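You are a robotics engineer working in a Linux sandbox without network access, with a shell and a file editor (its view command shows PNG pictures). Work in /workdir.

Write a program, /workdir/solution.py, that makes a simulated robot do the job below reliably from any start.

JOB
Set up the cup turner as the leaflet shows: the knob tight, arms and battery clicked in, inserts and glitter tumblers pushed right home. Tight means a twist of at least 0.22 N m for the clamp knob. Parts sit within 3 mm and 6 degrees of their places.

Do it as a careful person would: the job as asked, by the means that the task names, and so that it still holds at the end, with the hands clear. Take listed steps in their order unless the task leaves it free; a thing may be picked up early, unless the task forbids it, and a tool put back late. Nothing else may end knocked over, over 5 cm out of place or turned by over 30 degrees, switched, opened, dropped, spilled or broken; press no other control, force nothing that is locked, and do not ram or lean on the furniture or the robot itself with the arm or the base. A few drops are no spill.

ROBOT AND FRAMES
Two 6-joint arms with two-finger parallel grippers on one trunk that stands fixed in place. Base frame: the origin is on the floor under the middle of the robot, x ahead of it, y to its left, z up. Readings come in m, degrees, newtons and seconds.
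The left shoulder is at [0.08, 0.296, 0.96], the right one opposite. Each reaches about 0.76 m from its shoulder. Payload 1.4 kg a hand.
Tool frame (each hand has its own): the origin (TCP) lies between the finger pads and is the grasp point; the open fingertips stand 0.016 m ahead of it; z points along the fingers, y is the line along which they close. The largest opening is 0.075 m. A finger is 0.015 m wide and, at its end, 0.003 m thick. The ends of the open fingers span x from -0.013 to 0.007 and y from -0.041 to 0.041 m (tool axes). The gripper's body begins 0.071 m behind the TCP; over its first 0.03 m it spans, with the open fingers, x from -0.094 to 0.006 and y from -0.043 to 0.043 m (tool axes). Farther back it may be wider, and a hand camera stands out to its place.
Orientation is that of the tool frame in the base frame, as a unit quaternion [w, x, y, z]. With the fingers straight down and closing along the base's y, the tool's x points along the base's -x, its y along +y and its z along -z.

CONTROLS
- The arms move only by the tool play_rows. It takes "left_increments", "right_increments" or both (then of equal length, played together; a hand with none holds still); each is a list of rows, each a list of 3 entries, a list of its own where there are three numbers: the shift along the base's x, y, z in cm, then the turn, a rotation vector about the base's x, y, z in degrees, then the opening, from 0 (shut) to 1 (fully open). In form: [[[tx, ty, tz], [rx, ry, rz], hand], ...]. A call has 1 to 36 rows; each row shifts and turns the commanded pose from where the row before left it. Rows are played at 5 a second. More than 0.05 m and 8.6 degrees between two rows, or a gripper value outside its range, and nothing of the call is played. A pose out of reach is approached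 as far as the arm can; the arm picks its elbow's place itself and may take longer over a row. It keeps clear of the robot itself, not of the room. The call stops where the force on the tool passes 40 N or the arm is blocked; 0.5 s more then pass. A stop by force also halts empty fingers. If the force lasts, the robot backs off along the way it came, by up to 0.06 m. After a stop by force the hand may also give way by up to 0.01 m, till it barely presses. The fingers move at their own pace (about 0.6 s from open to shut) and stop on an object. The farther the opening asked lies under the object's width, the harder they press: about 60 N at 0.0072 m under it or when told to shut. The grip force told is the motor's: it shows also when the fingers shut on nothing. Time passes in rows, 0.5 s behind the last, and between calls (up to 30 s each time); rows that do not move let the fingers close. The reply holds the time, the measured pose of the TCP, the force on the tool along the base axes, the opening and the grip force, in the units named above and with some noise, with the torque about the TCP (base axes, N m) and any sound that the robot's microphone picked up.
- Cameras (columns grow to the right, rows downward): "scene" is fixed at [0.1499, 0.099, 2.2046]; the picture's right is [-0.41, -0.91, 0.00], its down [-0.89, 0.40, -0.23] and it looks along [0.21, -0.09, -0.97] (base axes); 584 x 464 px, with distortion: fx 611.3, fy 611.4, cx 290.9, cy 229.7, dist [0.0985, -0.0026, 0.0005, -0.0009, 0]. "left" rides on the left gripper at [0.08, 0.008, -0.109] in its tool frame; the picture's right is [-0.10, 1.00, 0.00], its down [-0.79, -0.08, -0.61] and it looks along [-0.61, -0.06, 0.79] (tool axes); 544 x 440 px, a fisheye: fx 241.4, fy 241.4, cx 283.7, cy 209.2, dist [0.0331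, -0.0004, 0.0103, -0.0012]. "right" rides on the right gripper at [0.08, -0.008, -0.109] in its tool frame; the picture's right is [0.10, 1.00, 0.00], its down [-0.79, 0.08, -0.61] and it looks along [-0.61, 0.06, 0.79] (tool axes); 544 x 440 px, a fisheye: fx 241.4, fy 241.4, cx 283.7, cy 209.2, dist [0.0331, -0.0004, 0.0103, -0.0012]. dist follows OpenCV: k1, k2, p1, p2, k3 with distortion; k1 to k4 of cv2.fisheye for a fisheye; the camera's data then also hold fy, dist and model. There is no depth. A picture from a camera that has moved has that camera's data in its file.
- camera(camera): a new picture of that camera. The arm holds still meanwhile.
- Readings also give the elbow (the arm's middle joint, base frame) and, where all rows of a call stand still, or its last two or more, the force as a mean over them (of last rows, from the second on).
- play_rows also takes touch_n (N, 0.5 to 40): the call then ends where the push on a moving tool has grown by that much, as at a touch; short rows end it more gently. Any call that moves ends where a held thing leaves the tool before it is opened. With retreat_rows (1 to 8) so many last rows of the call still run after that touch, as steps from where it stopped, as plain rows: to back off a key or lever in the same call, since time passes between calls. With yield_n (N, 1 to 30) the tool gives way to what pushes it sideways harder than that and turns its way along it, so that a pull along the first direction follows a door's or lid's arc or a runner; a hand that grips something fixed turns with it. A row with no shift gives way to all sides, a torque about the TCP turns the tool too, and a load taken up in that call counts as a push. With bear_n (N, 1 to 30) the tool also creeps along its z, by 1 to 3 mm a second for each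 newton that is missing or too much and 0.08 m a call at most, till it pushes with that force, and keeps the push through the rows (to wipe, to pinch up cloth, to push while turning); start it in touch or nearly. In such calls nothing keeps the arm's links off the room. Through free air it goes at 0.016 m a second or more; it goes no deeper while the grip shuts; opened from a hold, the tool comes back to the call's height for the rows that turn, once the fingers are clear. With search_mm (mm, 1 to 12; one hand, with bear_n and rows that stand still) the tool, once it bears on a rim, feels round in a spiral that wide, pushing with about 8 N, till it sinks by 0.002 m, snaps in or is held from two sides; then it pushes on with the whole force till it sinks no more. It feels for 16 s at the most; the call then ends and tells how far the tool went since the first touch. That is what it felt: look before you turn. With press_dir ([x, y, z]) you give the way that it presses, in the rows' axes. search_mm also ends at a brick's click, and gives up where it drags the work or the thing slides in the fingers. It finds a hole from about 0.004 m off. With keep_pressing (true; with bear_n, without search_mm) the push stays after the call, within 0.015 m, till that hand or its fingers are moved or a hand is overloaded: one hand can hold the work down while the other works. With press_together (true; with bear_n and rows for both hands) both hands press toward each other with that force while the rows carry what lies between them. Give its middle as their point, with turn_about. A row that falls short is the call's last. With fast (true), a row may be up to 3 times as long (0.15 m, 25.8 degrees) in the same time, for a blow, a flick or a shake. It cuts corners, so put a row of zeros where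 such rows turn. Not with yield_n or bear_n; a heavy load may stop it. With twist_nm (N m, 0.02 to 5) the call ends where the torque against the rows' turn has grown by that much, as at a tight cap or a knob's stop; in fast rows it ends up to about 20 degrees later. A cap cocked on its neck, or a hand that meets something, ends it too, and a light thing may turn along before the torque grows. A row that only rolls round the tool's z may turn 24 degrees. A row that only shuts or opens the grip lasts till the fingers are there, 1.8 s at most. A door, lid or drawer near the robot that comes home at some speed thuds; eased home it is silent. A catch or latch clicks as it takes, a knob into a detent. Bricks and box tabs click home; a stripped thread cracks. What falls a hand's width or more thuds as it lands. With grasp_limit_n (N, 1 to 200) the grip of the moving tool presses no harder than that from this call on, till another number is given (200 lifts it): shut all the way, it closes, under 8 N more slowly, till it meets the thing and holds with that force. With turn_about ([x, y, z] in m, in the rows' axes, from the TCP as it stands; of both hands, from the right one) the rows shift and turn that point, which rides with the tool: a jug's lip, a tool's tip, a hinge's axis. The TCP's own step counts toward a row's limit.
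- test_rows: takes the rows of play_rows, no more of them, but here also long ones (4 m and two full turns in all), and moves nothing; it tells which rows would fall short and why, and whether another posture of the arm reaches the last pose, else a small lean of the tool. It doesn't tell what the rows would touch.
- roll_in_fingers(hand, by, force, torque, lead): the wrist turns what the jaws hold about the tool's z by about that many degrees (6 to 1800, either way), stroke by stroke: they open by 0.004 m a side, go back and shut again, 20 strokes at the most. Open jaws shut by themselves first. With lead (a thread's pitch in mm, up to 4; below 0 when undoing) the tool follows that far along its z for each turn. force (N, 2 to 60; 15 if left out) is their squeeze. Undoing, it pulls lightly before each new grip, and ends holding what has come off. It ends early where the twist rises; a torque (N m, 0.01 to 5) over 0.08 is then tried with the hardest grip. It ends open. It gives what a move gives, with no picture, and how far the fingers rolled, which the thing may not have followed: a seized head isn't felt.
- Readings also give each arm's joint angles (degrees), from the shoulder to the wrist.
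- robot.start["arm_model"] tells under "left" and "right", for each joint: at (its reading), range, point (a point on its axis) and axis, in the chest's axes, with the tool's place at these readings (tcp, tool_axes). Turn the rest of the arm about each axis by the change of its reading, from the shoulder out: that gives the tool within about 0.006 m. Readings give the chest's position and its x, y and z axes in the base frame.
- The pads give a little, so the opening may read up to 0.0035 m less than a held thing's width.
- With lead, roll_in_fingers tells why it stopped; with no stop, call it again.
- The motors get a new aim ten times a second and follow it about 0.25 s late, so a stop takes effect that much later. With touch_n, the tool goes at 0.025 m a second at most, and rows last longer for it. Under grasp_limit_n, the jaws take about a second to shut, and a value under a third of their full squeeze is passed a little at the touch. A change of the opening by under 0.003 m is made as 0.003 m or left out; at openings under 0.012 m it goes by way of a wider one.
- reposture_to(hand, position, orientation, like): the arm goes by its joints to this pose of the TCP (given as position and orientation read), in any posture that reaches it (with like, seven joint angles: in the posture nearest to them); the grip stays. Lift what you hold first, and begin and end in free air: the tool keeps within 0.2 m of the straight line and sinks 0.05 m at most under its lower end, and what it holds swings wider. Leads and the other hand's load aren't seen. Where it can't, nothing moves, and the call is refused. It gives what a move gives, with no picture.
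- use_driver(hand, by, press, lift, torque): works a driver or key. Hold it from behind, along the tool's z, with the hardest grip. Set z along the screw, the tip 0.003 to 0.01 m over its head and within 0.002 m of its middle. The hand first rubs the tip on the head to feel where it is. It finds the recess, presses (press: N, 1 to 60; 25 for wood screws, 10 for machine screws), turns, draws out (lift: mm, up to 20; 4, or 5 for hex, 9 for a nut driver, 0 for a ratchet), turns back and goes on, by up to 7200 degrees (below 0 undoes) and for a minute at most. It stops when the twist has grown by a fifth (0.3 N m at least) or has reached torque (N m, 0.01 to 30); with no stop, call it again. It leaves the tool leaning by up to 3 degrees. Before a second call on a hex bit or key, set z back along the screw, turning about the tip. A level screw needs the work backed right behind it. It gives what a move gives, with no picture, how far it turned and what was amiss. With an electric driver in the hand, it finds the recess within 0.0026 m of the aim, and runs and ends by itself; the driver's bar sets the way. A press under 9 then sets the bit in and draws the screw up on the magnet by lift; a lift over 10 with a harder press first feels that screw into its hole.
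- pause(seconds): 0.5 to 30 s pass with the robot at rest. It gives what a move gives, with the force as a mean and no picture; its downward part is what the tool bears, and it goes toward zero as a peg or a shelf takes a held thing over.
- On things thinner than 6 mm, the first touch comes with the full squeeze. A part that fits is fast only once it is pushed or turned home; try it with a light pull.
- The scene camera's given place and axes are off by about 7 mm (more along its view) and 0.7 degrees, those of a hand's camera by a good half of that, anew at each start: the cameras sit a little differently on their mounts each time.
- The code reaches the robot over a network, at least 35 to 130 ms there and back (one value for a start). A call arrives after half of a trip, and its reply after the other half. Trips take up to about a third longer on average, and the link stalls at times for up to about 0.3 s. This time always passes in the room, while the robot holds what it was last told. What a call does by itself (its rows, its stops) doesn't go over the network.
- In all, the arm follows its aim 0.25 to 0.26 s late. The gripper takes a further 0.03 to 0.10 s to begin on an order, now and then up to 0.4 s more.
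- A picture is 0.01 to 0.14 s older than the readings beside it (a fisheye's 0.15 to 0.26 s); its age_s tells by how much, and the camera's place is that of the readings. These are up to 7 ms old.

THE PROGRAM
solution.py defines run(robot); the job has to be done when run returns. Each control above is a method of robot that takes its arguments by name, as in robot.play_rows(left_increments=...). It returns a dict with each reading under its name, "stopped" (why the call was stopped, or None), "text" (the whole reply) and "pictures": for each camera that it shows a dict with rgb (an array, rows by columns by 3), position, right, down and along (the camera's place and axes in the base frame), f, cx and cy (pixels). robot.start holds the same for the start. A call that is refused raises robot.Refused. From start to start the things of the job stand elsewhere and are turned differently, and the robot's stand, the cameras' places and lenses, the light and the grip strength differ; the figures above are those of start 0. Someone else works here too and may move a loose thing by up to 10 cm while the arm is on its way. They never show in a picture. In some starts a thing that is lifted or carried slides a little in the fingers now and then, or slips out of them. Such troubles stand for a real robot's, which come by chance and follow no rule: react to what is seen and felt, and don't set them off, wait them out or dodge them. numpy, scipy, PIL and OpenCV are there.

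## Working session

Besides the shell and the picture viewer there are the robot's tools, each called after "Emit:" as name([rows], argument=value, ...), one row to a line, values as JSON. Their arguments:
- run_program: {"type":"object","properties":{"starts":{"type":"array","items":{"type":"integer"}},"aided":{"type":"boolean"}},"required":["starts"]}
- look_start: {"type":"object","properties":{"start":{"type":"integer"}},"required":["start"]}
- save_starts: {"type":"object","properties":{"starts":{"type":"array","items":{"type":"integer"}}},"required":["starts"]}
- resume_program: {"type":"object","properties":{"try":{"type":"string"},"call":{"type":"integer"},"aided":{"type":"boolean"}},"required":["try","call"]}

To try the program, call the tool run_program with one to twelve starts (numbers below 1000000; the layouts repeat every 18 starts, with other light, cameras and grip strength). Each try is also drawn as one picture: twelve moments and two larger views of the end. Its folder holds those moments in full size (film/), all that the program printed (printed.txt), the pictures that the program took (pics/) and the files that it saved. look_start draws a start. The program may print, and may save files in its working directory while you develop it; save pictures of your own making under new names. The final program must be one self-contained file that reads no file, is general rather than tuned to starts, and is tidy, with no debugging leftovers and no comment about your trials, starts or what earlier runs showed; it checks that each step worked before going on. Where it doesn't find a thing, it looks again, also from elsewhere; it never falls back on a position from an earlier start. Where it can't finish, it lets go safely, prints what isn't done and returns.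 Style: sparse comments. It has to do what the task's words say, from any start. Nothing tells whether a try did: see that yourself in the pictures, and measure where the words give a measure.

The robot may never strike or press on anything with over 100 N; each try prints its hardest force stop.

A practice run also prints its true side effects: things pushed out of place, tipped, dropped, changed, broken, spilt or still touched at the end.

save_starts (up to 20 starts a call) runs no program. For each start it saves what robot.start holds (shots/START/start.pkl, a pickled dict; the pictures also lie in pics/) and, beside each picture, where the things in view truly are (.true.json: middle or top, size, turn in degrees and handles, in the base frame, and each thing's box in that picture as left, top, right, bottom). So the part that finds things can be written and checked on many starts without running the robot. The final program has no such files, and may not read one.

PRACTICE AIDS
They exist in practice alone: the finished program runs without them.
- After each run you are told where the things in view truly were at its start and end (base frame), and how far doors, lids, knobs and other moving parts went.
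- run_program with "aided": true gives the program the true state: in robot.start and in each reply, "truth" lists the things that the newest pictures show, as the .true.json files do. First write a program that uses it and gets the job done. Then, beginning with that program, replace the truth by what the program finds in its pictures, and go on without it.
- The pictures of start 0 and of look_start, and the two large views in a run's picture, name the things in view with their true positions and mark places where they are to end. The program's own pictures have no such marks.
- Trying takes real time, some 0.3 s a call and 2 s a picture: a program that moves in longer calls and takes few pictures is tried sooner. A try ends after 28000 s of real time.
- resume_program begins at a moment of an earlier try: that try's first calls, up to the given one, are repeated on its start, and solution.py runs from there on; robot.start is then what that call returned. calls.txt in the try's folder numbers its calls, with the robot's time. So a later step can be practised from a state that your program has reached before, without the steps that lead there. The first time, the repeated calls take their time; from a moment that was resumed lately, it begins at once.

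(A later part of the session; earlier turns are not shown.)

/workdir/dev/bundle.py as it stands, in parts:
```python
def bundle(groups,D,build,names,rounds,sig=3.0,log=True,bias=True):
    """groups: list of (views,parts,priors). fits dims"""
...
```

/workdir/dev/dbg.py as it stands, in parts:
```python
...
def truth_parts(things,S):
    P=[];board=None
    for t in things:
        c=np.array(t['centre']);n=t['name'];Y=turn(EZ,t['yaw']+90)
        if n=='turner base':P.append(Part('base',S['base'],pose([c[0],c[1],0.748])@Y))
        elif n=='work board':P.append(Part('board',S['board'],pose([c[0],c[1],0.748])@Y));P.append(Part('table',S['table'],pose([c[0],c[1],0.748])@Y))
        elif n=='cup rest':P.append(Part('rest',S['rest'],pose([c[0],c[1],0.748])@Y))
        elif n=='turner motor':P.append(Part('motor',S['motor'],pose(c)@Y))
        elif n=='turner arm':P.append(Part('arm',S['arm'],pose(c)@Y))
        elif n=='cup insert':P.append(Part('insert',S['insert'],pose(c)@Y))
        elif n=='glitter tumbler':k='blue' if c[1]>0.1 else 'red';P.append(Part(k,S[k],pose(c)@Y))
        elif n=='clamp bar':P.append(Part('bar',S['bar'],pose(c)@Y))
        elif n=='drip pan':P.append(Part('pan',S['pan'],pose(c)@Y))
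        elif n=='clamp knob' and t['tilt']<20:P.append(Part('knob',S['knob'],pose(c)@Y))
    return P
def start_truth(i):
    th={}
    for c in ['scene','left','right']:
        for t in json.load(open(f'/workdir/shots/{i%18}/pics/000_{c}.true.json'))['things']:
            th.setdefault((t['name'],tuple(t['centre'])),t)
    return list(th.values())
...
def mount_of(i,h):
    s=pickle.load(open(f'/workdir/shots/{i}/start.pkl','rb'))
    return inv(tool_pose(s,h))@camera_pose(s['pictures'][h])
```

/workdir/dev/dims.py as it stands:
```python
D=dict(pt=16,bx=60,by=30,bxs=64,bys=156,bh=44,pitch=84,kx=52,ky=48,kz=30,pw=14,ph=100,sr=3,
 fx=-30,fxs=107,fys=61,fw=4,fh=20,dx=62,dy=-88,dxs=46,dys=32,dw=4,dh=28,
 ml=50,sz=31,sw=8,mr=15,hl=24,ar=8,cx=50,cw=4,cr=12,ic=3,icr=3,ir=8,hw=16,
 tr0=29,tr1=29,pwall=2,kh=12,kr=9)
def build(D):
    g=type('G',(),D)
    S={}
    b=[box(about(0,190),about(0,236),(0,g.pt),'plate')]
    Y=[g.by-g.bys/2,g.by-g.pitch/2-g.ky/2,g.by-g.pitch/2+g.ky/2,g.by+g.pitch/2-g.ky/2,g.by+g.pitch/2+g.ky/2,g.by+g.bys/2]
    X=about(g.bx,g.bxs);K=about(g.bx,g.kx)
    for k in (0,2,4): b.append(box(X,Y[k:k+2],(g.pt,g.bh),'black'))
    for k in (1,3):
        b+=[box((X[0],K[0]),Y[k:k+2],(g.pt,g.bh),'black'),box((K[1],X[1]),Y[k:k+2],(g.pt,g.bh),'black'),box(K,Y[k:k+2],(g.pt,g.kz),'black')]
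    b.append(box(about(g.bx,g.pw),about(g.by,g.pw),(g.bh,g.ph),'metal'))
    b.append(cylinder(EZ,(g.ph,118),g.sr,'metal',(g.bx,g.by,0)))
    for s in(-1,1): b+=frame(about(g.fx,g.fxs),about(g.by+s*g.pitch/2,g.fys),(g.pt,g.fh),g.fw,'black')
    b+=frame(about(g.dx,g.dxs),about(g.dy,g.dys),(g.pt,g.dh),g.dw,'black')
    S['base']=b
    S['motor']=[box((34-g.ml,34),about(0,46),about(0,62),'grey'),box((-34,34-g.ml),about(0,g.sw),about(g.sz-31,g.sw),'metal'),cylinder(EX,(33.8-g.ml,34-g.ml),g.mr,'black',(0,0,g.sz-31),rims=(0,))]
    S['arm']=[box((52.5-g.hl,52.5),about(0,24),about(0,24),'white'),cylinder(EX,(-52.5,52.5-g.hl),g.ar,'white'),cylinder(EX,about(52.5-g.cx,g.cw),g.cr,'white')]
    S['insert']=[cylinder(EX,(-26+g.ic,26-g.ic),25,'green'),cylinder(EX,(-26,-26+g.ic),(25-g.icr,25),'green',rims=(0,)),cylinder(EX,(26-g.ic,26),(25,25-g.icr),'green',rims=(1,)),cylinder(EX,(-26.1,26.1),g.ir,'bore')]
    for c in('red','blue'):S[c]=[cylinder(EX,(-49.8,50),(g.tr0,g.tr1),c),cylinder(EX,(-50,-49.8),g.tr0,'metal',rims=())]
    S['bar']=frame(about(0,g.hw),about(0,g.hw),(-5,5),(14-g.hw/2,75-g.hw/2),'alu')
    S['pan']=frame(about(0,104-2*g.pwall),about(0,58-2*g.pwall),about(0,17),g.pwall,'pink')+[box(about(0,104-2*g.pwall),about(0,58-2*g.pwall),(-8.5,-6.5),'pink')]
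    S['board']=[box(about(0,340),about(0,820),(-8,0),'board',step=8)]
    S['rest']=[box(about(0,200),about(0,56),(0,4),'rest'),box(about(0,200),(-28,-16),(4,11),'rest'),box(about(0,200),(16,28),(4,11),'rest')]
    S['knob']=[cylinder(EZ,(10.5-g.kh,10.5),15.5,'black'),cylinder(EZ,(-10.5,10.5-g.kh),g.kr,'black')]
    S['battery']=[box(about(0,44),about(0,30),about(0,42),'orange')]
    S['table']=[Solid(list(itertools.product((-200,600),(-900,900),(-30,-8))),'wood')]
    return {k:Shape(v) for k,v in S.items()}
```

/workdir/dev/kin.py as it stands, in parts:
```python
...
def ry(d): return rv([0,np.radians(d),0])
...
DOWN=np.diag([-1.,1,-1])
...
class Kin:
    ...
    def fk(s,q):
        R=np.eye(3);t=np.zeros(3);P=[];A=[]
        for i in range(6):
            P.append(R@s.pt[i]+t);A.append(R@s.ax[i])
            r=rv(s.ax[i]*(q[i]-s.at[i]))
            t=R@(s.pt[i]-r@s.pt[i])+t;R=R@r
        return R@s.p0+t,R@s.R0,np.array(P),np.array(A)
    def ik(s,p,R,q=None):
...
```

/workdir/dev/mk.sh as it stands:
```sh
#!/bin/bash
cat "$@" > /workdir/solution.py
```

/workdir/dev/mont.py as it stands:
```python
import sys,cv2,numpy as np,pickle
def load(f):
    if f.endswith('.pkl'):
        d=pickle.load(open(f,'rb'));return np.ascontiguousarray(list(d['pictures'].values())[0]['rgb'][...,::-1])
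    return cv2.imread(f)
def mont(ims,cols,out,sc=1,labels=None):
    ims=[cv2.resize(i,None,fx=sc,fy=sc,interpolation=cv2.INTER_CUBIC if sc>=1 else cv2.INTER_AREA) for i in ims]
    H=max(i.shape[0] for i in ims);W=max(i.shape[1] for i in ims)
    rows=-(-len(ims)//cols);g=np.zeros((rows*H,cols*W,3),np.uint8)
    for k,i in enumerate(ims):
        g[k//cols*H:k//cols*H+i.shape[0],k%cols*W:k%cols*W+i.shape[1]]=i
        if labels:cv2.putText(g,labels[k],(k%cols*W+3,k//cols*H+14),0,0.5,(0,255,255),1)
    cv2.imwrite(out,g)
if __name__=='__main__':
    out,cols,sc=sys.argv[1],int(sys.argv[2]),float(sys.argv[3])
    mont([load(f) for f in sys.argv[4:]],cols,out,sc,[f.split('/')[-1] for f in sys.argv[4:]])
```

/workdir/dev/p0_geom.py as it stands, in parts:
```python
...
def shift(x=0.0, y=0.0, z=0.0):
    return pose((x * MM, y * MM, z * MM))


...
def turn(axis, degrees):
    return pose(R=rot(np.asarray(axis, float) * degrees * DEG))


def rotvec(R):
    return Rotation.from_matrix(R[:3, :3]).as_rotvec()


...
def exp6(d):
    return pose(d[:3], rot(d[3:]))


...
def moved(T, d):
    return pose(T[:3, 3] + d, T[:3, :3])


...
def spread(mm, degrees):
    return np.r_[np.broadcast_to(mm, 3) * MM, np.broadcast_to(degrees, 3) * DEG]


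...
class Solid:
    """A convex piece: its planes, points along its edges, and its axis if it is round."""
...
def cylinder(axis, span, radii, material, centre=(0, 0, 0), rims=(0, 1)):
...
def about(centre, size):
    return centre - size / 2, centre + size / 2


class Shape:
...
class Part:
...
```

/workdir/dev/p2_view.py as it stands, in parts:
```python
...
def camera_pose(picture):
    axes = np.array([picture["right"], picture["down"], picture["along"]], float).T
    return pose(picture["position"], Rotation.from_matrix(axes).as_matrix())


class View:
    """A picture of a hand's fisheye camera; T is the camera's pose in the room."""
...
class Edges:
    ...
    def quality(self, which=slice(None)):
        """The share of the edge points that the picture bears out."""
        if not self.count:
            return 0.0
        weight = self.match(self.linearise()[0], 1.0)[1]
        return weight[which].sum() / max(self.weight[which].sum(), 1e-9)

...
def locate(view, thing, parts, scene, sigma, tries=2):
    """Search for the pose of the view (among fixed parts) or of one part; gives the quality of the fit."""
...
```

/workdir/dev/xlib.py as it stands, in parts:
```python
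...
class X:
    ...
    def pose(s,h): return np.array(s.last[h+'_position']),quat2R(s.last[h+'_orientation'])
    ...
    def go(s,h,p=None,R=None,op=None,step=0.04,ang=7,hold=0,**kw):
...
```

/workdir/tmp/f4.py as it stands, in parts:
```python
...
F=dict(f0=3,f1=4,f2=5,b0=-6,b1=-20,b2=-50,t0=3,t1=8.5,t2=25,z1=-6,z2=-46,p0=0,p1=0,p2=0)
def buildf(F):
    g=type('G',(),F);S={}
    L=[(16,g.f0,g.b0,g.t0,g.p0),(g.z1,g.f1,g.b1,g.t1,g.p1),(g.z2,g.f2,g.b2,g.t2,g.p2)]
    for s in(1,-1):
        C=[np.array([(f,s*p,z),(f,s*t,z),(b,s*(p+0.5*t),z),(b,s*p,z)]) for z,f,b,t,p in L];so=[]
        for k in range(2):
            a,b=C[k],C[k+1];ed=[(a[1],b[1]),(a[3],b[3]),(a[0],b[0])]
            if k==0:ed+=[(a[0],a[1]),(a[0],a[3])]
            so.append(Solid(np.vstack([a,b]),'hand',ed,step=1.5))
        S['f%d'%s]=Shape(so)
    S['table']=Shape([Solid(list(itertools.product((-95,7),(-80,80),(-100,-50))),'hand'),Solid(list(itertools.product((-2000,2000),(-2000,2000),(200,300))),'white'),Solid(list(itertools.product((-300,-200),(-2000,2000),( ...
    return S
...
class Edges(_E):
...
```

View /workdir/tmp/a.png

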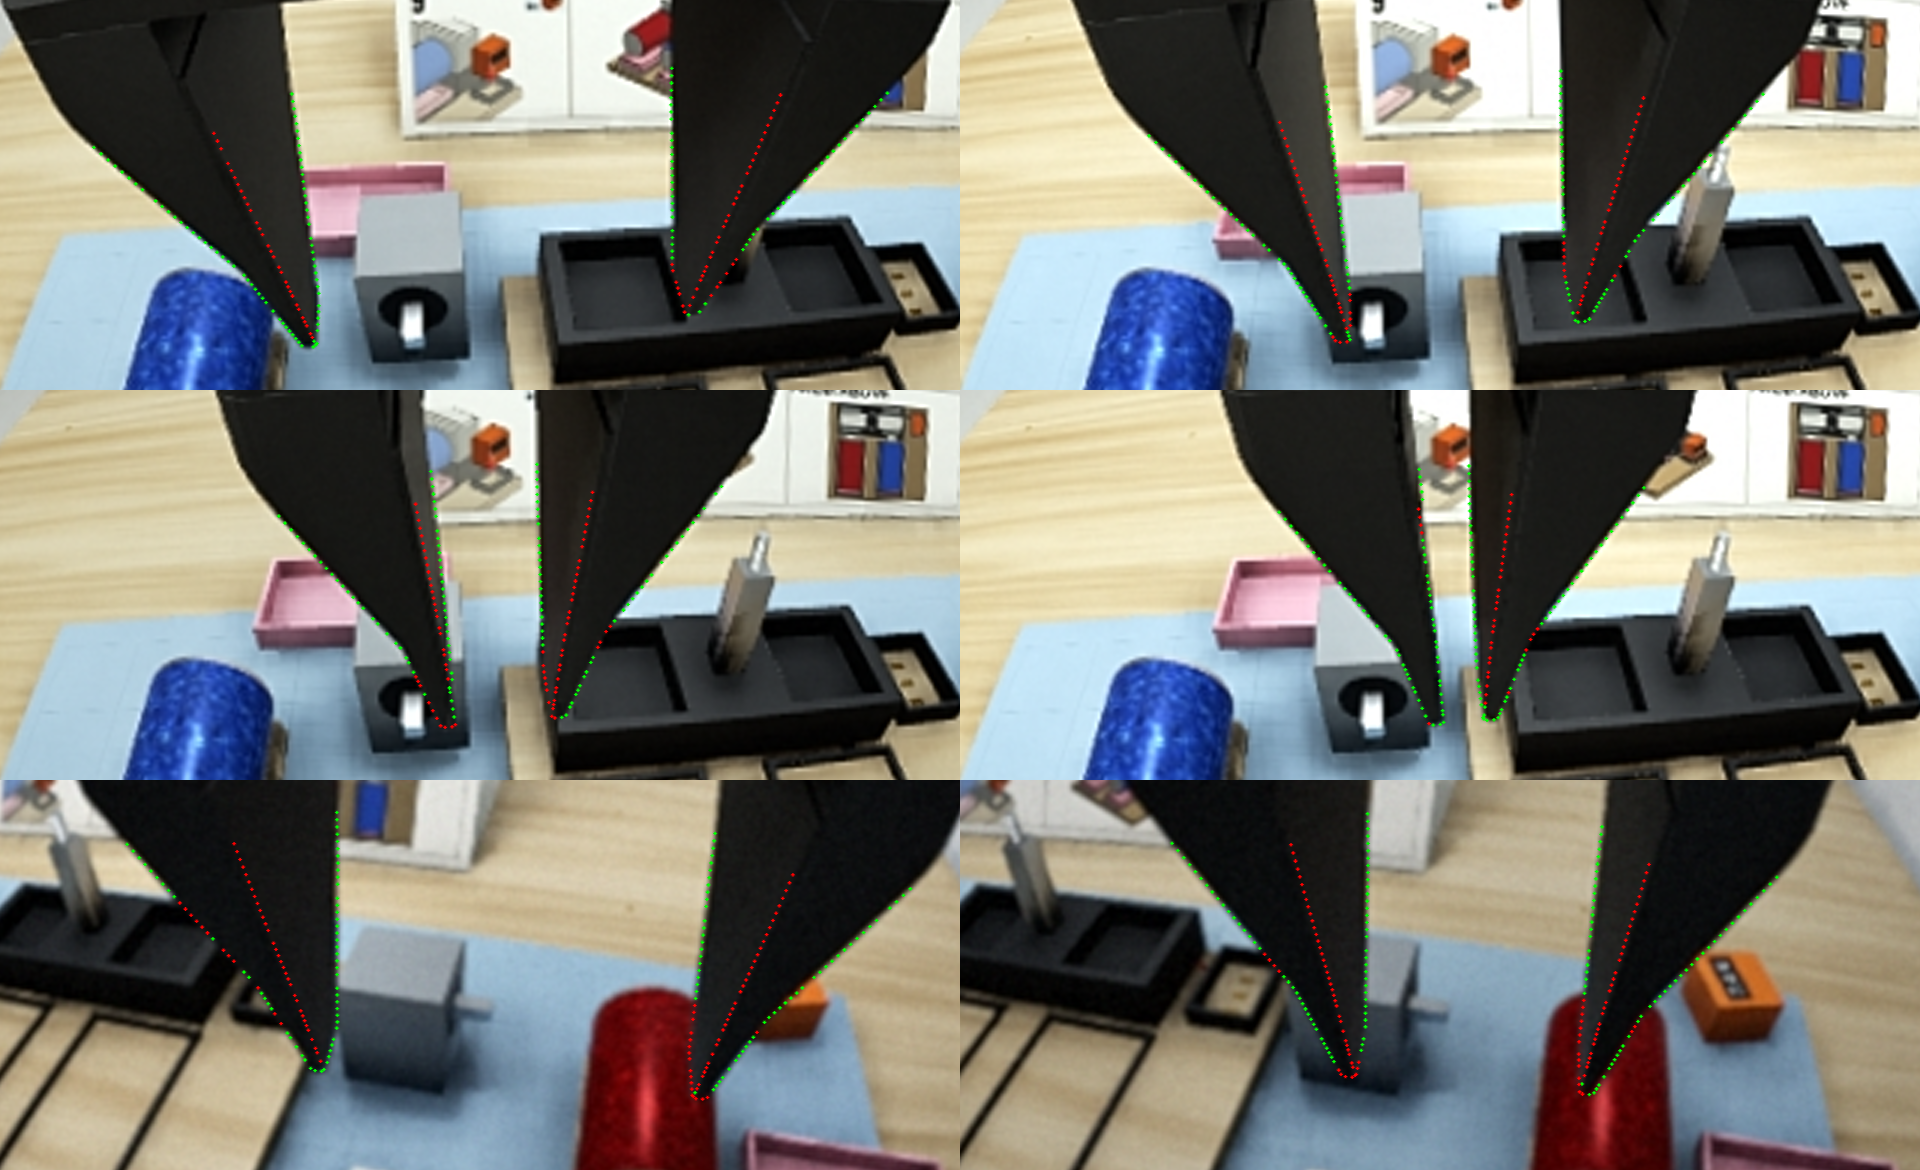

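```bash
cd /workdir; python3 - <<'E'
s=open('dev/dims.py').read()
a=s.index('def build')
s='''D=dict(pt=17.4,p0=2,bx=62.6,by=19.4,bxs=63.5,bys=160,bh=46,pitch=96.4,kx=52,ky=48,kz=32,pw=14,ph=102.4,sr=2.6,
 fx=-31.6,fxs=106,fys=60,fw=4,fh=19.5,dx=62.3,dy=-92.7,dxs=46,dys=32,dw=3,dh=29.2,
 ml=50,sz=40,sw=8,mr=15,hl=23,ar=8,cx=53,cw=4,cr=12,ic=2,icr=2.4,ir=8.9,hw=15.1,
 tr0=28.3,tr1=28.4,trim=3,trr=29,kh=11,kr=9,kv=14,kt=16.6,kw=2.2,lz=9,lh=14,lw=35,ri=15,rf=3,bl=75,bw=14,pl=104,pwd=58)
'''+s[a:]
s=s.replace("(0,g.pt),'plate')","(g.p0,g.pt),'plate')")
s=s.replace("cylinder(EX,(-49.8,50),(g.tr0,g.tr1),c)","cylinder(EX,(-49.8,50-g.trim),(g.tr0,g.tr1),c),cylinder(EX,(50-g.trim,50),g.trr,'metal',rims=(1,))")
s=s.replace("(14-g.hw/2,75-g.hw/2)","(g.bw-g.hw/2,g.bl-g.hw/2)")
s=s.replace("104-2*g.pwall","g.pl-4").replace("58-2*g.pwall","g.pwd-4").replace("g.pwall","2")
s=s.replace("(-8,0),'board',step=8)]","(-0.5,0),'board',step=8),Solid(list(itertools.product(about(0,340),about(0,820),(-8,-0.5))),'rest')]")
s=s.replace("(0,4),'rest'),box(about(0,200),(-28,-16),(4,11),'rest'),box(about(0,200),(16,28),(4,11),'rest')]","(0,g.rf),'rest'),box(about(0,200),(-28,-g.ri),(g.rf,11),'rest'),box(about(0,200),(g.ri,28),(g.rf,11),'rest')]")
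s=s.replace("[cylinder(EZ,(10.5-g.kh,10.5),15.5,'black'),","[prism(np.array([(0,0),(g.kv*.866,-g.kv/2),(g.kt,-g.kw),(g.kt,g.kw),(g.kv*.866,g.kv/2)])@rot(EZ*(60*k+90)*DEG)[:2,:2],(10.5-g.kh,10.5),'black') for k in range(6)]+[")
s=s.replace("about(0,42),'orange')]","about(0,42),'orange'),box(about(0,g.lw),(-15.1,-14),about(g.lz,g.lh),'black')]")
s+='''
def prism(outline,z,material):
    lo,hi=(np.c_[outline,np.full(len(outline),h)] for h in z)
    edges=[(r[i],r[i+1]) for r in(lo,hi) for i in range(1,len(r)-1)]+[(lo[i],hi[i]) for i in (2,3)]
    return Solid(np.vstack([lo,hi]),material,edges,step=2.0)
FINGER=[(16,6.3,-5.7,2.8,0),(-10.8,6.4,-28.6,7.5,0.7),(-44,6.6,-52.3,21.3,2.4),(-58,7,-94,27,3)]
def finger(s):
    C=[np.array([(f,s*p,z),(f,s*t,z),(b,s*(p+0.5*t),z),(b,s*p,z)]) for z,f,b,t,p in FINGER];so=[]
    for k in range(3):
        a,b=C[k],C[k+1];so.append(Solid(np.vstack([a,b]),'hand',[]))
    return Shape(so)
FS={1:finger(1),-1:finger(-1),0:Shape([Solid(list(itertools.product((-95,8),(-66,66),(-100,-52))),'hand')])}
def own(T,w):return [Part('hand',FS[s],T@shift(y=s*w*500)) for s in(1,-1,0)]
'''
open('dev/dims.py','w').write(s)
s=open('dev/dbg.py').read()
s=s.replace("    return P\n","        elif n=='battery pack':P.append(Part('battery',S['battery'],pose(c)@turn(EZ,t['yaw']+BY)@turn(EX,-90)))\n    return P\nBY=-90\n")
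open('dev/dbg.py','w').write(s)
s=open('tmp/f4.py').read()
s+="\npickle.dump({(st,h):L[0][0].T for st,h,M,L in data},open('tmp/mounts.pkl','wb'))\n"
open('tmp/f4.py','w').write(s)
E
python3 tmp/f4.py >/dev/null 2>&1
cat > tmp/f5.py <<'E'
for f in ['p0_geom','p2_view','dims','dbg','bundle']:exec(open(f'/workdir/dev/{f}.py').read())
S=build(D);G=[];MT=pickle.load(open('tmp/mounts.pkl','rb'))
for st,files in [(2,glob.glob('runs/004_start2/g*.pkl')+glob.glob('runs/005_start2/*_[rb]*.pkl')),(15,glob.glob('runs/004_start15/g*.pkl')),(0,[f'runs/003_start0/{n}.pkl' for n in 'a0 a1 a2 a6 a7 a8 b0 b1 b2 b3 b4'.split()])]+[(s,glob.glob(f'runs/005_start{s}/*_[rb]*.pkl')) for s in(12,8,17)]:
    P=truth_parts(start_truth(st),S);V=[];prior={}
    for f in sorted(files):
        rep=pickle.load(open(f,'rb'));h,pic=list(rep['pictures'].items())[0]
        v=View(pic,camera_pose(pic));T0=v.T.copy();v.name=f;v.T0=T0
        for k in range(2):
            v.own=own(v.T@inv(MT[st,h]),0.075)
            q=locate(v,v,[p for p in P if p.kind not in('table','battery')],P,spread(7,3) if k==0 else spread(2,.5),3-2*k)
        if q>0.3:V.append(v);prior[v]=(T0,spread(20,6))
        v.own=own(v.T@inv(MT[st,h]),0.075)
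    b=[p for p in P if p.kind=='battery'][0];T0=b.T.copy();best=[]
    vs=sorted(V,key=lambda v:-Edges(v,[b],P,4).count)[:3]
    for a in(0,90,180,270):
        b.T=moved(turn(EZ,a)@pose(R=T0[:3,:3]),T0[:3,3]);best.append((sum(Edges(v,[b],P,4).quality() for v in vs),a,b.T))
    print([(round(x[0],2),x[1]) for x in best]);b.T=max(best)[2]
    for p in P:
        if p.kind!='table':prior[p]=(p.T.copy(),spread((.5,.5,.5 if p.kind in('red','blue','insert') else .05),(.05,.05,.4)) if p.kind not in('pan','battery') else spread(1,5 if p.kind=='pan' else .5))
    G.append((V,P,prior));print(st,len(V),len(files),flush=True)
bundle(G,D,build,list(D),[2.5,2,1.5,1.5,1,1,1])
pickle.dump((D,{v.name:(v.T,v.T0) for V,_,_ in G for v in V}),open('tmp/D.pkl','wb'))
E
export OMP_NUM_THREADS=1 OPENBLAS_NUM_THREADS=1; time python3 tmp/f5.py
```

```text
[(np.float64(0.85), 0), (np.float64(0.93), 90), (np.float64(0.96), 180), (np.float64(0.81), 270)]
2 68 68
[(np.float64(0.45), 0), (np.float64(0.45), 90), (np.float64(0.35), 180), (np.float64(0.44), 270)]
15 14 14
[(np.float64(1.41), 0), (np.float64(1.07), 90), (np.float64(0.93), 180), (np.float64(1.05), 270)]
0 11 11
[(np.float64(0.99), 0), (np.float64(1.19), 90), (np.float64(1.0), 180), (np.float64(1.03), 270)]
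12 54 54
[(np.float64(0.38), 0), (np.float64(0.42), 90), (np.float64(0.36), 180), (np.float64(0.33), 270)]
8 54 54
[(np.float64(1.2), 0), (np.float64(1.48), 90), (np.float64(1.21), 180), (np.float64(1.2), 270)]
17 54 54
2.5 q 0.645 maxstep 2.54 bias 0.08
2 q 0.667 maxstep 1.37 bias 0.1
1.5 q 0.669 maxstep 1.13 bias 0.1
1.5 q 0.671 maxstep 0.99 bias 0.1
1 q 0.671 maxstep 0.86 bias 0.08
1 q 0.671 maxstep 0.74 bias 0.08
1 q 0.671 maxstep 0.7 bias 0.08
pt=17.3(0.0) p0=2.2(0.0) bx=62.4(0.0) by=19.9(0.0) bxs=62.9(0.0) bys=159.8(0.0) bh=46.0(0.0) pitch=96.2(0.0) kx=51.8(0.1) ky=47.7(0.0) kz=31.5(0.1) pw=13.9(0.0) ph=102.1(0.1) sr=2.2(0.0) fx=-31.5(0.0) fxs=105.0(0.0) fys=58.9(0.0) fw=4.9(0.0) fh=18.6(0.0) dx=62.1(0.0) dy=-92.4(0.0) dxs=47.8(0.1) dys=33.0(0.1) dw=1.3(0.0) dh=29.9(0.0) ml=49.4(0.0) sz=39.9(0.0) sw=7.8(0.1) mr=14.7(0.0) hl=23.0(0.0) ar=7.9(0.0) cx=52.9(0.0) cw=4.3(0.1) cr=11.9(0.0) ic=1.6(0.0) icr=2.4(0.1) ir=8.6(0.1) hw=15.3(0.1) tr0=27.7(0.0) tr1=28.3(0.0) trim=2.4(0.0) trr=22.5(0.2) kh=10.9(0.1) kr=9.0(0.2) kv=17.0(3.0) kt=14.9(0.0) kw=8.6(0.1) lz=5.8(0.1) lh=15.8(0.1) lw=35.5(0.2) ri=15.1(0.0) rf=0.3(0.1) bl=74.6(0.0) bw=13.5(0.0) pl=104.3(0.1) pwd=58.1(0.1)
real	8m20.377s
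user	8m1.595s
sys	0m17.913s
```

```bash
cd /workdir; cat > tmp/k1.py <<'E'
for f in ['p0_geom','p2_view','dims','dbg']:exec(open(f'/workdir/dev/{f}.py').read())
from kin import Kin
np.set_printoptions(linewidth=200,suppress=True,precision=2)
MT=pickle.load(open('tmp/mounts.pkl','rb'));_,C=pickle.load(open('tmp/D.pkl','rb'))
out={}
for st in(2,12,8,17):
  s=pickle.load(open(f'shots/{st}/start.pkl','rb'))
  for h in('left','right'):
    K=Kin(s,h);M=mount_of(st,h);rows=[]
    for f in sorted(C):
        if f.startswith(f'runs/005_start{st}/{h}_'):
            Tt=C[f][0]@inv(MT[st,h]);Tr=C[f][1]@inv(M)
            q,e=K.ik(Tr[:3,3],Tr[:3,:3]);qt,e2=K.ik(Tt[:3,3],Tt[:3,:3],q)
            rows.append((f[-7:-4],q,qt,Tr,Tt))
    out[st,h]=rows
    d=np.degrees([r[2]-r[1] for r in rows]);b=np.array([r[0][0]=='b' for r in rows])
    print(st,h,'mean',d[~b].mean(0),'sd',d[~b].std(0),'sd repeat',d[b].std(0))
    if (st,h)==(2,'left'):
        for r in rows:print(r[0],np.degrees(r[1]).round(1),np.degrees(r[2]-r[1]),(r[4][:3,3]-r[3][:3,3])*1e3)
pickle.dump(out,open('tmp/kin.pkl','wb'))
E
python3 tmp/k1.py
```

```text
2 left mean [-1.71  2.41 -3.49  4.02 -1.76  1.35] sd [0.42 1.2  2.51 1.54 0.3  0.44] sd repeat [0.11 0.04 0.06 0.03 0.03 0.02]
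b00 [26.4 26.  87.6 52.9 96.5 25.2] [-1.89  1.37 -1.85  3.24 -1.87  1.28] [-1.8   8.46 -1.26]
b01 [26.5 26.2 87.4 53.5 96.3 25.8] [-1.89  1.46 -1.94  3.3  -1.82  1.25] [-1.64  8.47 -1.29]
b02 [26.2 25.9 88.  52.7 96.4 25.8] [-1.63  1.43 -1.97  3.3  -1.79  1.27] [-2.21  6.86 -1.06]
b03 [26.3 26.  87.7 53.  96.2 25.5] [-1.87  1.46 -2.03  3.36 -1.85  1.27] [-1.58  8.16 -0.96]
b04 [26.3 26.3 87.2 53.5 96.5 25.9] [-1.75  1.39 -1.88  3.29 -1.77  1.29] [-2.21  7.78 -1.13]
b05 [26.5 26.  87.6 53.3 96.5 25.9] [-1.91  1.38 -1.88  3.27 -1.81  1.24] [-1.64  8.72 -1.1 ]
b06 [26.2 26.3 87.3 53.4 96.4 25.8] [-1.64  1.51 -2.01  3.33 -1.77  1.3 ] [-2.21  6.93 -1.39]
b07 [26.5 26.3 87.1 53.5 96.6 26. ] [-1.63  1.45 -1.94  3.32 -1.8   1.3 ] [-2.48  6.96 -1.33]
b08 [26.4 26.2 87.  53.5 96.4 25.6] [-1.82  1.36 -1.87  3.28 -1.81  1.28] [-2.02  8.15 -1.03]
b09 [26.4 26.3 87.3 53.5 96.7 26.1] [-1.86  1.44 -1.97  3.34 -1.78  1.29] [-1.68  8.42 -1.11]
b10 [26.5 26.1 87.5 53.1 96.5 25.4] [-1.8   1.43 -1.96  3.29 -1.84  1.23] [-1.76  7.86 -1.11]
r00 [-6.  27.1 86.2 63.  89.7 36.6] [-1.03  2.68 -3.9   4.1  -1.79  2.02] [1.05 0.33 1.77]
r01 [ 22.1  47.9  45.2  76.7  72.9 -62. ] [-1.58  4.71 -8.55  7.35 -1.57  1.54] [-2.16  9.62 -0.68]
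r02 [ 10.3  27.4  84.9  73.   88.4 -16.3] [-1.55  2.55 -3.78  3.81 -1.52  1.47] [0.64 3.28 2.8 ]
r03 [ 47.1  24.6  81.   64.6 103.9  -3.7] [-1.87  0.49 -0.52  2.57 -1.59  0.99] [-1.66 11.87 -1.7 ]
r04 [ 34.7  -5.4 121.4  45.7  86.5 -44.4] [-2.81  1.32 -0.96  2.77 -2.2   0.21] [-2.8  10.68 -3.83]
r05 [ 7.6 16.5 94.1 75.7 96.8 27.8] [-1.55  2.27 -3.02  3.07 -1.53  1.4 ] [1.71 2.   2.85]
r06 [11.1 15.8 93.2 73.2 86.6 55.9] [-1.79  2.09 -2.65  3.38 -1.41  1.33] [1.2  4.9  2.78]
r07 [ 23.7  39.6  60.4  60.8  81.6 -59.3] [-1.55  2.85 -4.77  5.31 -1.89  1.56] [-2.84  9.01 -3.69]
r08 [ 21.4  -0.7 117.   49.3  96.9  31.7] [-2.24  1.41 -1.14  2.37 -2.08  0.73] [-2.63  5.83 -1.74]
r09 [35.7 57.5 30.5 75.6 90.1  4.6] [-1.65  5.2  -9.89  7.87 -1.64  1.43] [-1.35 11.63 -2.04]
r10 [  4.9  30.2  72.2  73.2  82.7 -33.8] [-1.34  3.19 -4.76  4.66 -1.7   1.76] [-1.43  3.05  0.62]
r11 [47.  32.8 74.8 70.1 92.4  0.8] [-1.9   0.92 -1.16  3.08 -1.25  1.07] [-0.07 11.64  0.62]
r12 [ 2.8 18.  96.6 51.6 83.9 19.8] [-1.28  2.28 -2.94  3.75 -1.89  1.66] [-1.52  1.6   0.24]
r13 [ 18.9  27.8  80.   61.1  99.  -27.7] [-1.62  2.04 -3.12  3.79 -1.91  1.54] [-2.53  5.93 -1.48]
r14 [ -7.    3.1 106.5  62.1  76.6 -46. ] [-1.35  2.85 -2.9   3.2  -1.79  1.82] [-1.18  0.41 -0.22]
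r15 [ 22.4   7.5 116.6  27.2  84.2   1.2] [-2.23  1.66 -1.69  3.25 -2.44  0.99] [-2.42  7.77 -3.97]
2 right mean [ 1.06  0.33 -0.87  0.5   2.25 -1.17] sd [0.21 0.41 0.65 0.39 0.27 0.15] sd repeat [0.07 0.04 0.05 0.05 0.02 0.01]
12 left mean [-0.31 -0.12 -0.27  0.72  0.43  2.95] sd [0.28 0.31 0.52 0.26 0.19 0.23] sd repeat [0.09 0.05 0.06 0.05 0.03 0.02]
12 right mean [-0.05  3.38 -4.7   4.99  1.88 -1.12] sd [0.5  0.65 1.61 1.06 0.2  0.5 ] sd repeat [0.11 0.04 0.05 0.03 0.03 0.02]
8 left mean [ 0.14 -1.64  1.74 -1.5   0.36  2.07] sd [0.43 0.44 1.05 0.63 0.25 0.35] sd repeat [0.07 0.04 0.05 0.04 0.04 0.02]
8 right mean [ 0.23 -1.58  2.   -2.04  0.69  2.31] sd [0.42 0.25 0.45 0.36 0.42 0.34] sd repeat [0.07 0.03 0.05 0.02 0.03 0.02]
17 left mean [-0.66  0.56 -0.93  1.4   0.14  3.54] sd [0.16 0.43 0.84 0.49 0.27 0.14] sd repeat [0.13 0.05 0.05 0.04 0.04 0.02]
17 right mean [-0.24  1.48 -2.32  2.73  0.19 -1.42] sd [0.28 0.45 0.95 0.63 0.23 0.27] sd repeat [0.11 0.04 0.05 0.03 0.03 0.04]
```

```bash
cd /workdir; cat > tmp/k2.py <<'E'
for f in ['p0_geom','dbg']:exec(open(f'/workdir/dev/{f}.py').read())
from kin import Kin
from scipy.optimize import least_squares
np.set_printoptions(linewidth=200,suppress=True,precision=2)
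out=pickle.load(open('tmp/kin.pkl','rb'))
def grav(K,q):
    p,R,P,A=K.fk(q)
    pts=[(P[1]+P[2])/2,(P[2]+P[3])/2,(P[3]+P[4])/2,P[5]+R[:,2]*0.04];m=[1.2,1.0,0.6,0.8];first=[1,2,3,5]
    return np.array([sum(mm*9.81*np.cross(c-P[j],-EZ)@A[j] for c,mm,f in zip(pts,m,first) if j<=f) for j in range(6)])
for name,use in [('X',[0]),('X+W',[0,1]),('X+W+dq',[0,1,2]),('X+W+dq+flex',[0,1,2,3]),('X+W+dq+flex+gain',[0,1,2,3,4])]:
  print(name)
  for (st,h),rows in out.items():
    K=Kin(pickle.load(open(f'shots/{st}/start.pkl','rb')),h)
    rows=[r for r in rows if r[0][0]=='r' or r[0]=='b00'];Gs=[grav(K,r[1]) for r in rows]
    sig=np.array([spread(4,3),spread(1,.2),np.full(6,.6*DEG),np.full(6,.1*DEG),np.full(6,.01)]);mask=np.zeros((5,1));mask[use]=1
    def res(x):
        x=x.reshape(5,6)*sig*mask;o=[]
        for r,g in zip(rows,Gs):
            p,R,_,_=K.fk(r[1]+x[2]+x[3]*g+x[4]*(r[1]-K.at));T=exp6(x[1])@pose(p,R)@exp6(x[0])
            o.append(np.r_[(r[4][:3,3]-T[:3,3])/MM,rotvec(r[4]@inv(T))/DEG])
        return np.array(o)
    s=least_squares(lambda x:np.r_[(res(x)*[1.5,1.5,1.5,6,6,6]).ravel(),x],np.zeros(30));x=s.x.reshape(5,6)*sig
    if len(use)==4:print(st,h,res(s.x).std(0),'X',x[0,:3]/MM,x[0,3:]/DEG,'dq',x[2]/DEG,'flex',x[3]/DEG)
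    elif st in(2,8):print(st,h,res(s.x).std(0))
E
python3 tmp/k2.py
```

```text
X
2 left [3.62 3.38 1.84 1.35 0.67 0.34]
2 right [1.1  1.03 1.35 0.49 1.03 0.23]
8 left [0.99 1.8  0.91 0.59 0.27 0.19]
8 right [0.94 1.59 1.12 0.77 0.29 0.26]
X+W
2 left [1.2  3.39 1.98 1.02 0.48 0.27]
2 right [0.59 0.7  1.54 0.43 0.81 0.2 ]
8 left [1.11 1.48 0.83 0.37 0.2  0.15]
8 right [1.04 1.53 0.75 0.52 0.19 0.19]
X+W+dq
2 left [0.69 0.76 0.71 0.22 0.16 0.1 ]
2 right [0.47 0.69 0.55 0.17 0.18 0.1 ]
8 left [0.53 0.46 0.4  0.11 0.15 0.11]
8 right [0.59 0.73 0.5  0.23 0.14 0.13]
X+W+dq+flex
2 left [0.65 0.67 0.73 0.21 0.11 0.11] X [-0.09 -1.47 -3.75] [ 0.07  0.04 -2.63] dq [-0.79 -0.36 -0.28  2.28 -1.27  0.13] flex [-0.    0.02  0.15  0.21 -0.02  0.  ]
2 right [0.48 0.67 0.56 0.17 0.17 0.1 ] X [-0.21 -1.62 -2.89] [-0.12 -0.13 -1.71] dq [ 0.13  0.39 -0.04 -0.41  2.04 -0.1 ] flex [-0.    0.    0.03  0.07  0.06  0.  ]
12 left [0.6  0.49 0.56 0.14 0.12 0.1 ] X [-0.86 -3.77 -4.58] [ 0.26  0.05 -3.13] dq [-0.09  0.53 -0.6  -0.05  0.74  0.19] flex [-0.    0.01  0.08  0.12  0.02  0.  ]
12 right [0.54 0.75 0.68 0.26 0.16 0.09] X [ 0.04  0.19 -3.29] [ 0.19 -0.15 -0.81] dq [-0.44  0.52  0.02  2.7   1.68 -0.03] flex [-0.   -0.03  0.08  0.13  0.03 -0.  ]
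8 left [0.52 0.48 0.41 0.1  0.11 0.11] X [-1.01 -1.34 -4.57] [ 0.04 -0.12 -1.79] dq [-0.1   0.28 -0.24 -1.73  0.2   0.09] flex [0.   0.02 0.11 0.08 0.02 0.  ]
8 right [0.6  0.71 0.5  0.23 0.12 0.12] X [ 1.03  1.63 -2.17] [ 0.17 -0.08  1.81] dq [-0.45  0.08  0.24 -1.86  0.27  0.1 ] flex [0.   0.01 0.05 0.05 0.08 0.  ]
17 left [0.73 0.69 0.84 0.25 0.14 0.11] X [-0.21 -3.43 -3.97] [ 0.06  0.03 -3.79] dq [-0.68  0.11 -0.46  0.41  0.22  0.21] flex [ 0.    0.03  0.16  0.17 -0.01  0.  ]
17 right [0.48 0.86 0.57 0.2  0.14 0.11] X [-0.3  -0.59 -3.6 ] [ 0.09 -0.22 -1.23] dq [-0.5   0.1   0.27  1.22  0.13 -0.06] flex [ 0.   -0.01  0.06  0.1   0.06  0.  ]
X+W+dq+flex+gain
2 left [0.7  0.56 0.76 0.21 0.09 0.11]
2 right [0.43 0.68 0.55 0.16 0.16 0.08]
8 left [0.46 0.44 0.38 0.1  0.1  0.08]
8 right [0.57 0.7  0.48 0.21 0.11 0.09]
```

```bash
cd /workdir
cat > tmp/e4.py <<'E'
def run(robot):
    x=X(robot);h='left';rng=np.random.default_rng(0);out=[]
    def rows(L):
        rep=robot.play_rows(left_increments=[[list(np.array(d)*100),list(w),1] for d,w in L]);x.last=rep
        return np.array(rep[h+'_position'])
    Z=np.zeros(3)
    for trial in range(6):
      for method in ['plain','dither','spiral','slow']:
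        p=np.array([0.48,0.12,0.93])+rng.uniform(-0.04,0.04,3)*[1,1,.5];R=ry(-20)@DOWN
        x.go(h,p,R,hold=1);c=p.copy();cur=x.pose(h)[0];E=[(cur-p)*1e3]
        for it in range(5):
            e=p-cur
            if method=='plain':
                c=c+e*0.7;cur=rows([(e*0.7,Z)])
            elif method=='slow':
                c=c+e*0.7;cur=rows([(e*0.7/4,Z)]*4+[(Z,Z)]*4)
            elif method=='dither':
                d=e*(0.7 if it else 0);c=c+d;u=np.array([1,1,1])*0.001
                pts=[a*u for a in (0,4,-3.2,2.4,-1.8,1.2,-0.6,0)]
                cur=rows([(d,Z)]+[(b-a,Z) for a,b in zip(pts,pts[1:])])
            else:
                d=e*(0.7 if it else 0);c=c+d;u=np.array([1,1,1])*0.001
                pts=[a*u for a in (0,4,4,-3,-3,2,2,-1.4,-1.4,0.8,0.8,0)]
                cur=rows([(d,Z)]+[(b-a,Z) for a,b in zip(pts,pts[1:])])
            E.append((cur-p)*1e3)
        x.cmd[h]=(c,R);out.append((method,np.array(E)))
    # slow ramps
    ramps={}
    for ax in range(3):
        x.go(h,[0.48,0.12,0.93],R,hold=1);L=[];c=x.cmd[h][0].copy()
        for s in [1]*14+[-1]*20:
            d=np.eye(3)[ax]*0.0004*s;c=c+d;L.append(np.r_[c,rows([(d,Z)]),x.last['left_ft_force']])
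        x.cmd[h]=(c,R);ramps[ax]=np.array(L)
    pickle.dump((out,ramps),open('o.pkl','wb'))
E
dev/mk.sh dev/kin.py dev/xlib.py tmp/e4.py
```

```text
(no output)
```

Emit:
run_program(starts=[2])

```text
start 2: the program ran to its end; ended at 354 s after 249 calls; force stops 0; side effects: none; picture: runs/006_start2/film.png
truly, at the start (base frame, m): turner base middle [0.427, 0.028, 0.807], turned -88.0 degrees; turner motor middle [0.497, 0.188, 0.779], turned -88.0 degrees; drip pan middle [0.579, 0.225, 0.756], turned 179.0 degrees; cup insert middle [0.327, 0.276, 0.778], turned -88.0 degrees; glitter tumbler middle [0.454, -0.277, 0.783], turned -88.0 degrees; turner motor middle [0.491, -0.167, 0.779], turned 2.0 degrees; drip pan middle [0.326, -0.43, 0.754], turned -126.0 degrees; cup insert middle [0.343, -0.28, 0.778], turned -88.0 degrees; glitter tumbler middle [0.438, 0.279, 0.783], turned -88.0 degrees; clamp bar middle [0.29, 0.042, 0.753], turned -88.0 degrees; turner arm middle [0.344, 0.17, 0.76], turned -88.0 degrees; turner arm middle [0.353, -0.173, 0.76], turned -88.0 degrees; clamp knob middle [0.258, -0.109, 0.758], turned 179.0 degrees; battery pack middle [0.596, -0.244, 0.763], turned 10.0 degrees; cup rest middle [0.393, 0.278, 0.753], turned -88.0 degrees; work board middle [0.421, 0.0, 0.744], turned -88.0 degrees
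truly, at the end (base frame, m): turner base middle [0.427, 0.028, 0.807], turned -88.0 degrees; turner motor middle [0.497, 0.188, 0.779], turned -88.0 degrees; drip pan middle [0.579, 0.225, 0.756], turned 179.0 degrees; cup insert middle [0.327, 0.276, 0.778], turned -88.0 degrees; glitter tumbler middle [0.454, -0.277, 0.783], turned -88.0 degrees; turner motor middle [0.491, -0.167, 0.779], turned 2.0 degrees; drip pan middle [0.326, -0.43, 0.754], turned -126.0 degrees; cup insert middle [0.343, -0.28, 0.778], turned -88.0 degrees; glitter tumbler middle [0.438, 0.279, 0.783], turned -88.0 degrees; clamp bar middle [0.29, 0.042, 0.753], turned -88.0 degrees; turner arm middle [0.344, 0.17, 0.76], turned -88.0 degrees; turner arm middle [0.353, -0.173, 0.76], turned -88.0 degrees; clamp knob middle [0.258, -0.109, 0.758], turned 179.0 degrees; battery pack middle [0.596, -0.244, 0.763], turned 10.0 degrees; work board middle [0.421, 0.0, 0.744], turned -88.0 degrees; cup rest middle [0.393, 0.278, 0.753], turned -88.0 degrees
```

```bash
cd /workdir; python3 -c "
import pickle,numpy as np
np.set_printoptions(linewidth=220,suppress=True,precision=1)
o,r=pickle.load(open('runs/006_start2/o.pkl','rb'))
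for m in ['plain','slow','dither','spiral']:
    E=np.array([e for k,e in o if k==m]);print(m);print(np.linalg.norm(E,axis=2).T)
for ax,L in r.items():
    print('cmd',(L[:,ax]-[.48,.12,.93][ax])*1e3);print('got',(L[:,3+ax]-[.48,.12,.93][ax])*1e3);print('F',L[:,6+ax].round())
"
```

```text
plain
[[2.5 1.5 3.  2.6 3.  1.9]
 [0.4 0.7 1.  0.7 1.  0.5]
 [2.3 0.8 0.8 0.7 0.3 0.4]
 [0.9 0.6 1.4 1.2 0.4 1.1]
 [2.1 0.6 1.  0.4 1.  1. ]
 [1.7 1.4 2.1 2.3 1.  1. ]]
slow
[[2.6 2.8 1.9 1.9 3.  0.8]
 [0.8 1.6 0.2 1.5 0.9 2.8]
 [1.5 0.9 0.4 2.2 1.6 1.6]
 [1.6 0.6 0.4 1.5 1.8 0.9]
 [1.7 1.1 2.4 1.  0.8 0.5]
 [1.3 1.6 2.2 2.8 0.8 0.6]]
dither
[[2.1 1.5 1.1 2.1 4.  3.1]
 [1.3 1.3 1.6 2.2 1.9 2.1]
 [0.5 0.7 1.4 0.6 0.9 0.9]
 [2.9 0.7 0.8 1.  0.9 1.4]
 [2.3 0.7 1.4 1.7 0.7 1.4]
 [1.1 1.  1.3 1.8 1.6 1.4]]
spiral
[[1.1 3.9 1.7 1.3 1.  2.8]
 [1.1 0.3 1.4 0.5 1.9 1.4]
 [0.9 0.9 1.9 0.3 0.6 0.8]
 [2.2 1.3 2.  1.1 1.3 1.9]
 [2.3 2.3 2.3 2.2 2.8 0.9]
 [0.6 2.2 1.7 1.6 1.6 0.7]]
cmd [ 0.4  0.8  1.2  1.6  2.   2.4  2.8  3.2  3.6  4.   4.4  4.8  5.2  5.6  5.2  4.8  4.4  4.   3.6  3.2  2.8  2.4  2.   1.6  1.2  0.8  0.4  0.  -0.4 -0.8 -1.2 -1.6 -2.  -2.4]
got [ 2.2  3.1  4.1  2.7  2.7  2.8  2.8  2.8  4.5  5.5  6.6  6.6  6.5  6.5  6.5  6.5  5.6  5.6  4.2  3.9  3.9  3.3  2.9  2.4  2.3  1.8  1.7  0.5  0.3  0.2  0.2 -1.4 -1.6 -1.8]
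F [-4. -4. -4.  7.  3. -1. -1. -2. -4. -4. -5. -3.  2. -3. -2. -3.  5.  3.  6.  4.  4.  7.  4.  4.  4.  5.  9.  4.  4.  4.  4. 10.  5.  4.]
cmd [ 0.4  0.8  1.2  1.6  2.   2.4  2.8  3.2  3.6  4.   4.4  4.8  5.2  5.6  5.2  4.8  4.4  4.   3.6  3.2  2.8  2.4  2.   1.6  1.2  0.8  0.4  0.  -0.4 -0.8 -1.2 -1.6 -2.  -2.4]
got [-0.1  0.5  1.2  1.   1.5  1.3  2.   2.8  2.7  2.7  3.8  3.8  4.6  4.6  4.6  4.6  4.6  4.6  4.7  3.2  3.1  3.1  3.1  2.2  2.2  1.4  0.4 -0.3 -1.  -1.1 -1.4 -1.5 -1.5 -2.1]
F [ 2. -0. -1. -0. -2.  1. -3. -3.  1. -0. -2. -2. -2. -3. -2. -1. -2. -2. -1. -1.  0.  2.  1.  1.  1.  3.  2.  0.  2.  2.  1.  2.  2.  0.]
cmd [ 0.4  0.8  1.2  1.6  2.   2.4  2.8  3.2  3.6  4.   4.4  4.8  5.2  5.6  5.2  4.8  4.4  4.   3.6  3.2  2.8  2.4  2.   1.6  1.2  0.8  0.4  0.  -0.4 -0.8 -1.2 -1.6 -2.  -2.4]
got [ 0.3  0.4  0.4  2.4  2.5  1.7  1.7  1.8  3.5  3.7  3.7  4.4  4.9  4.9  4.9  4.8  4.   4.   3.4  2.9  2.9  3.6  3.7  2.   2.   1.7  0.7  0.6  0.6  0.5  0.   0.  -1.3 -1. ]
F [-2. -1. -1. -2. -1. -3. -1. -1. -2. -1. -0.  1. -1. -1. -2. -0.  1.  1.  1.  0.  1. -1. -0.  1.  2.  1.  1.  0.  1. -1.  1.  1.  1. -1.]
```

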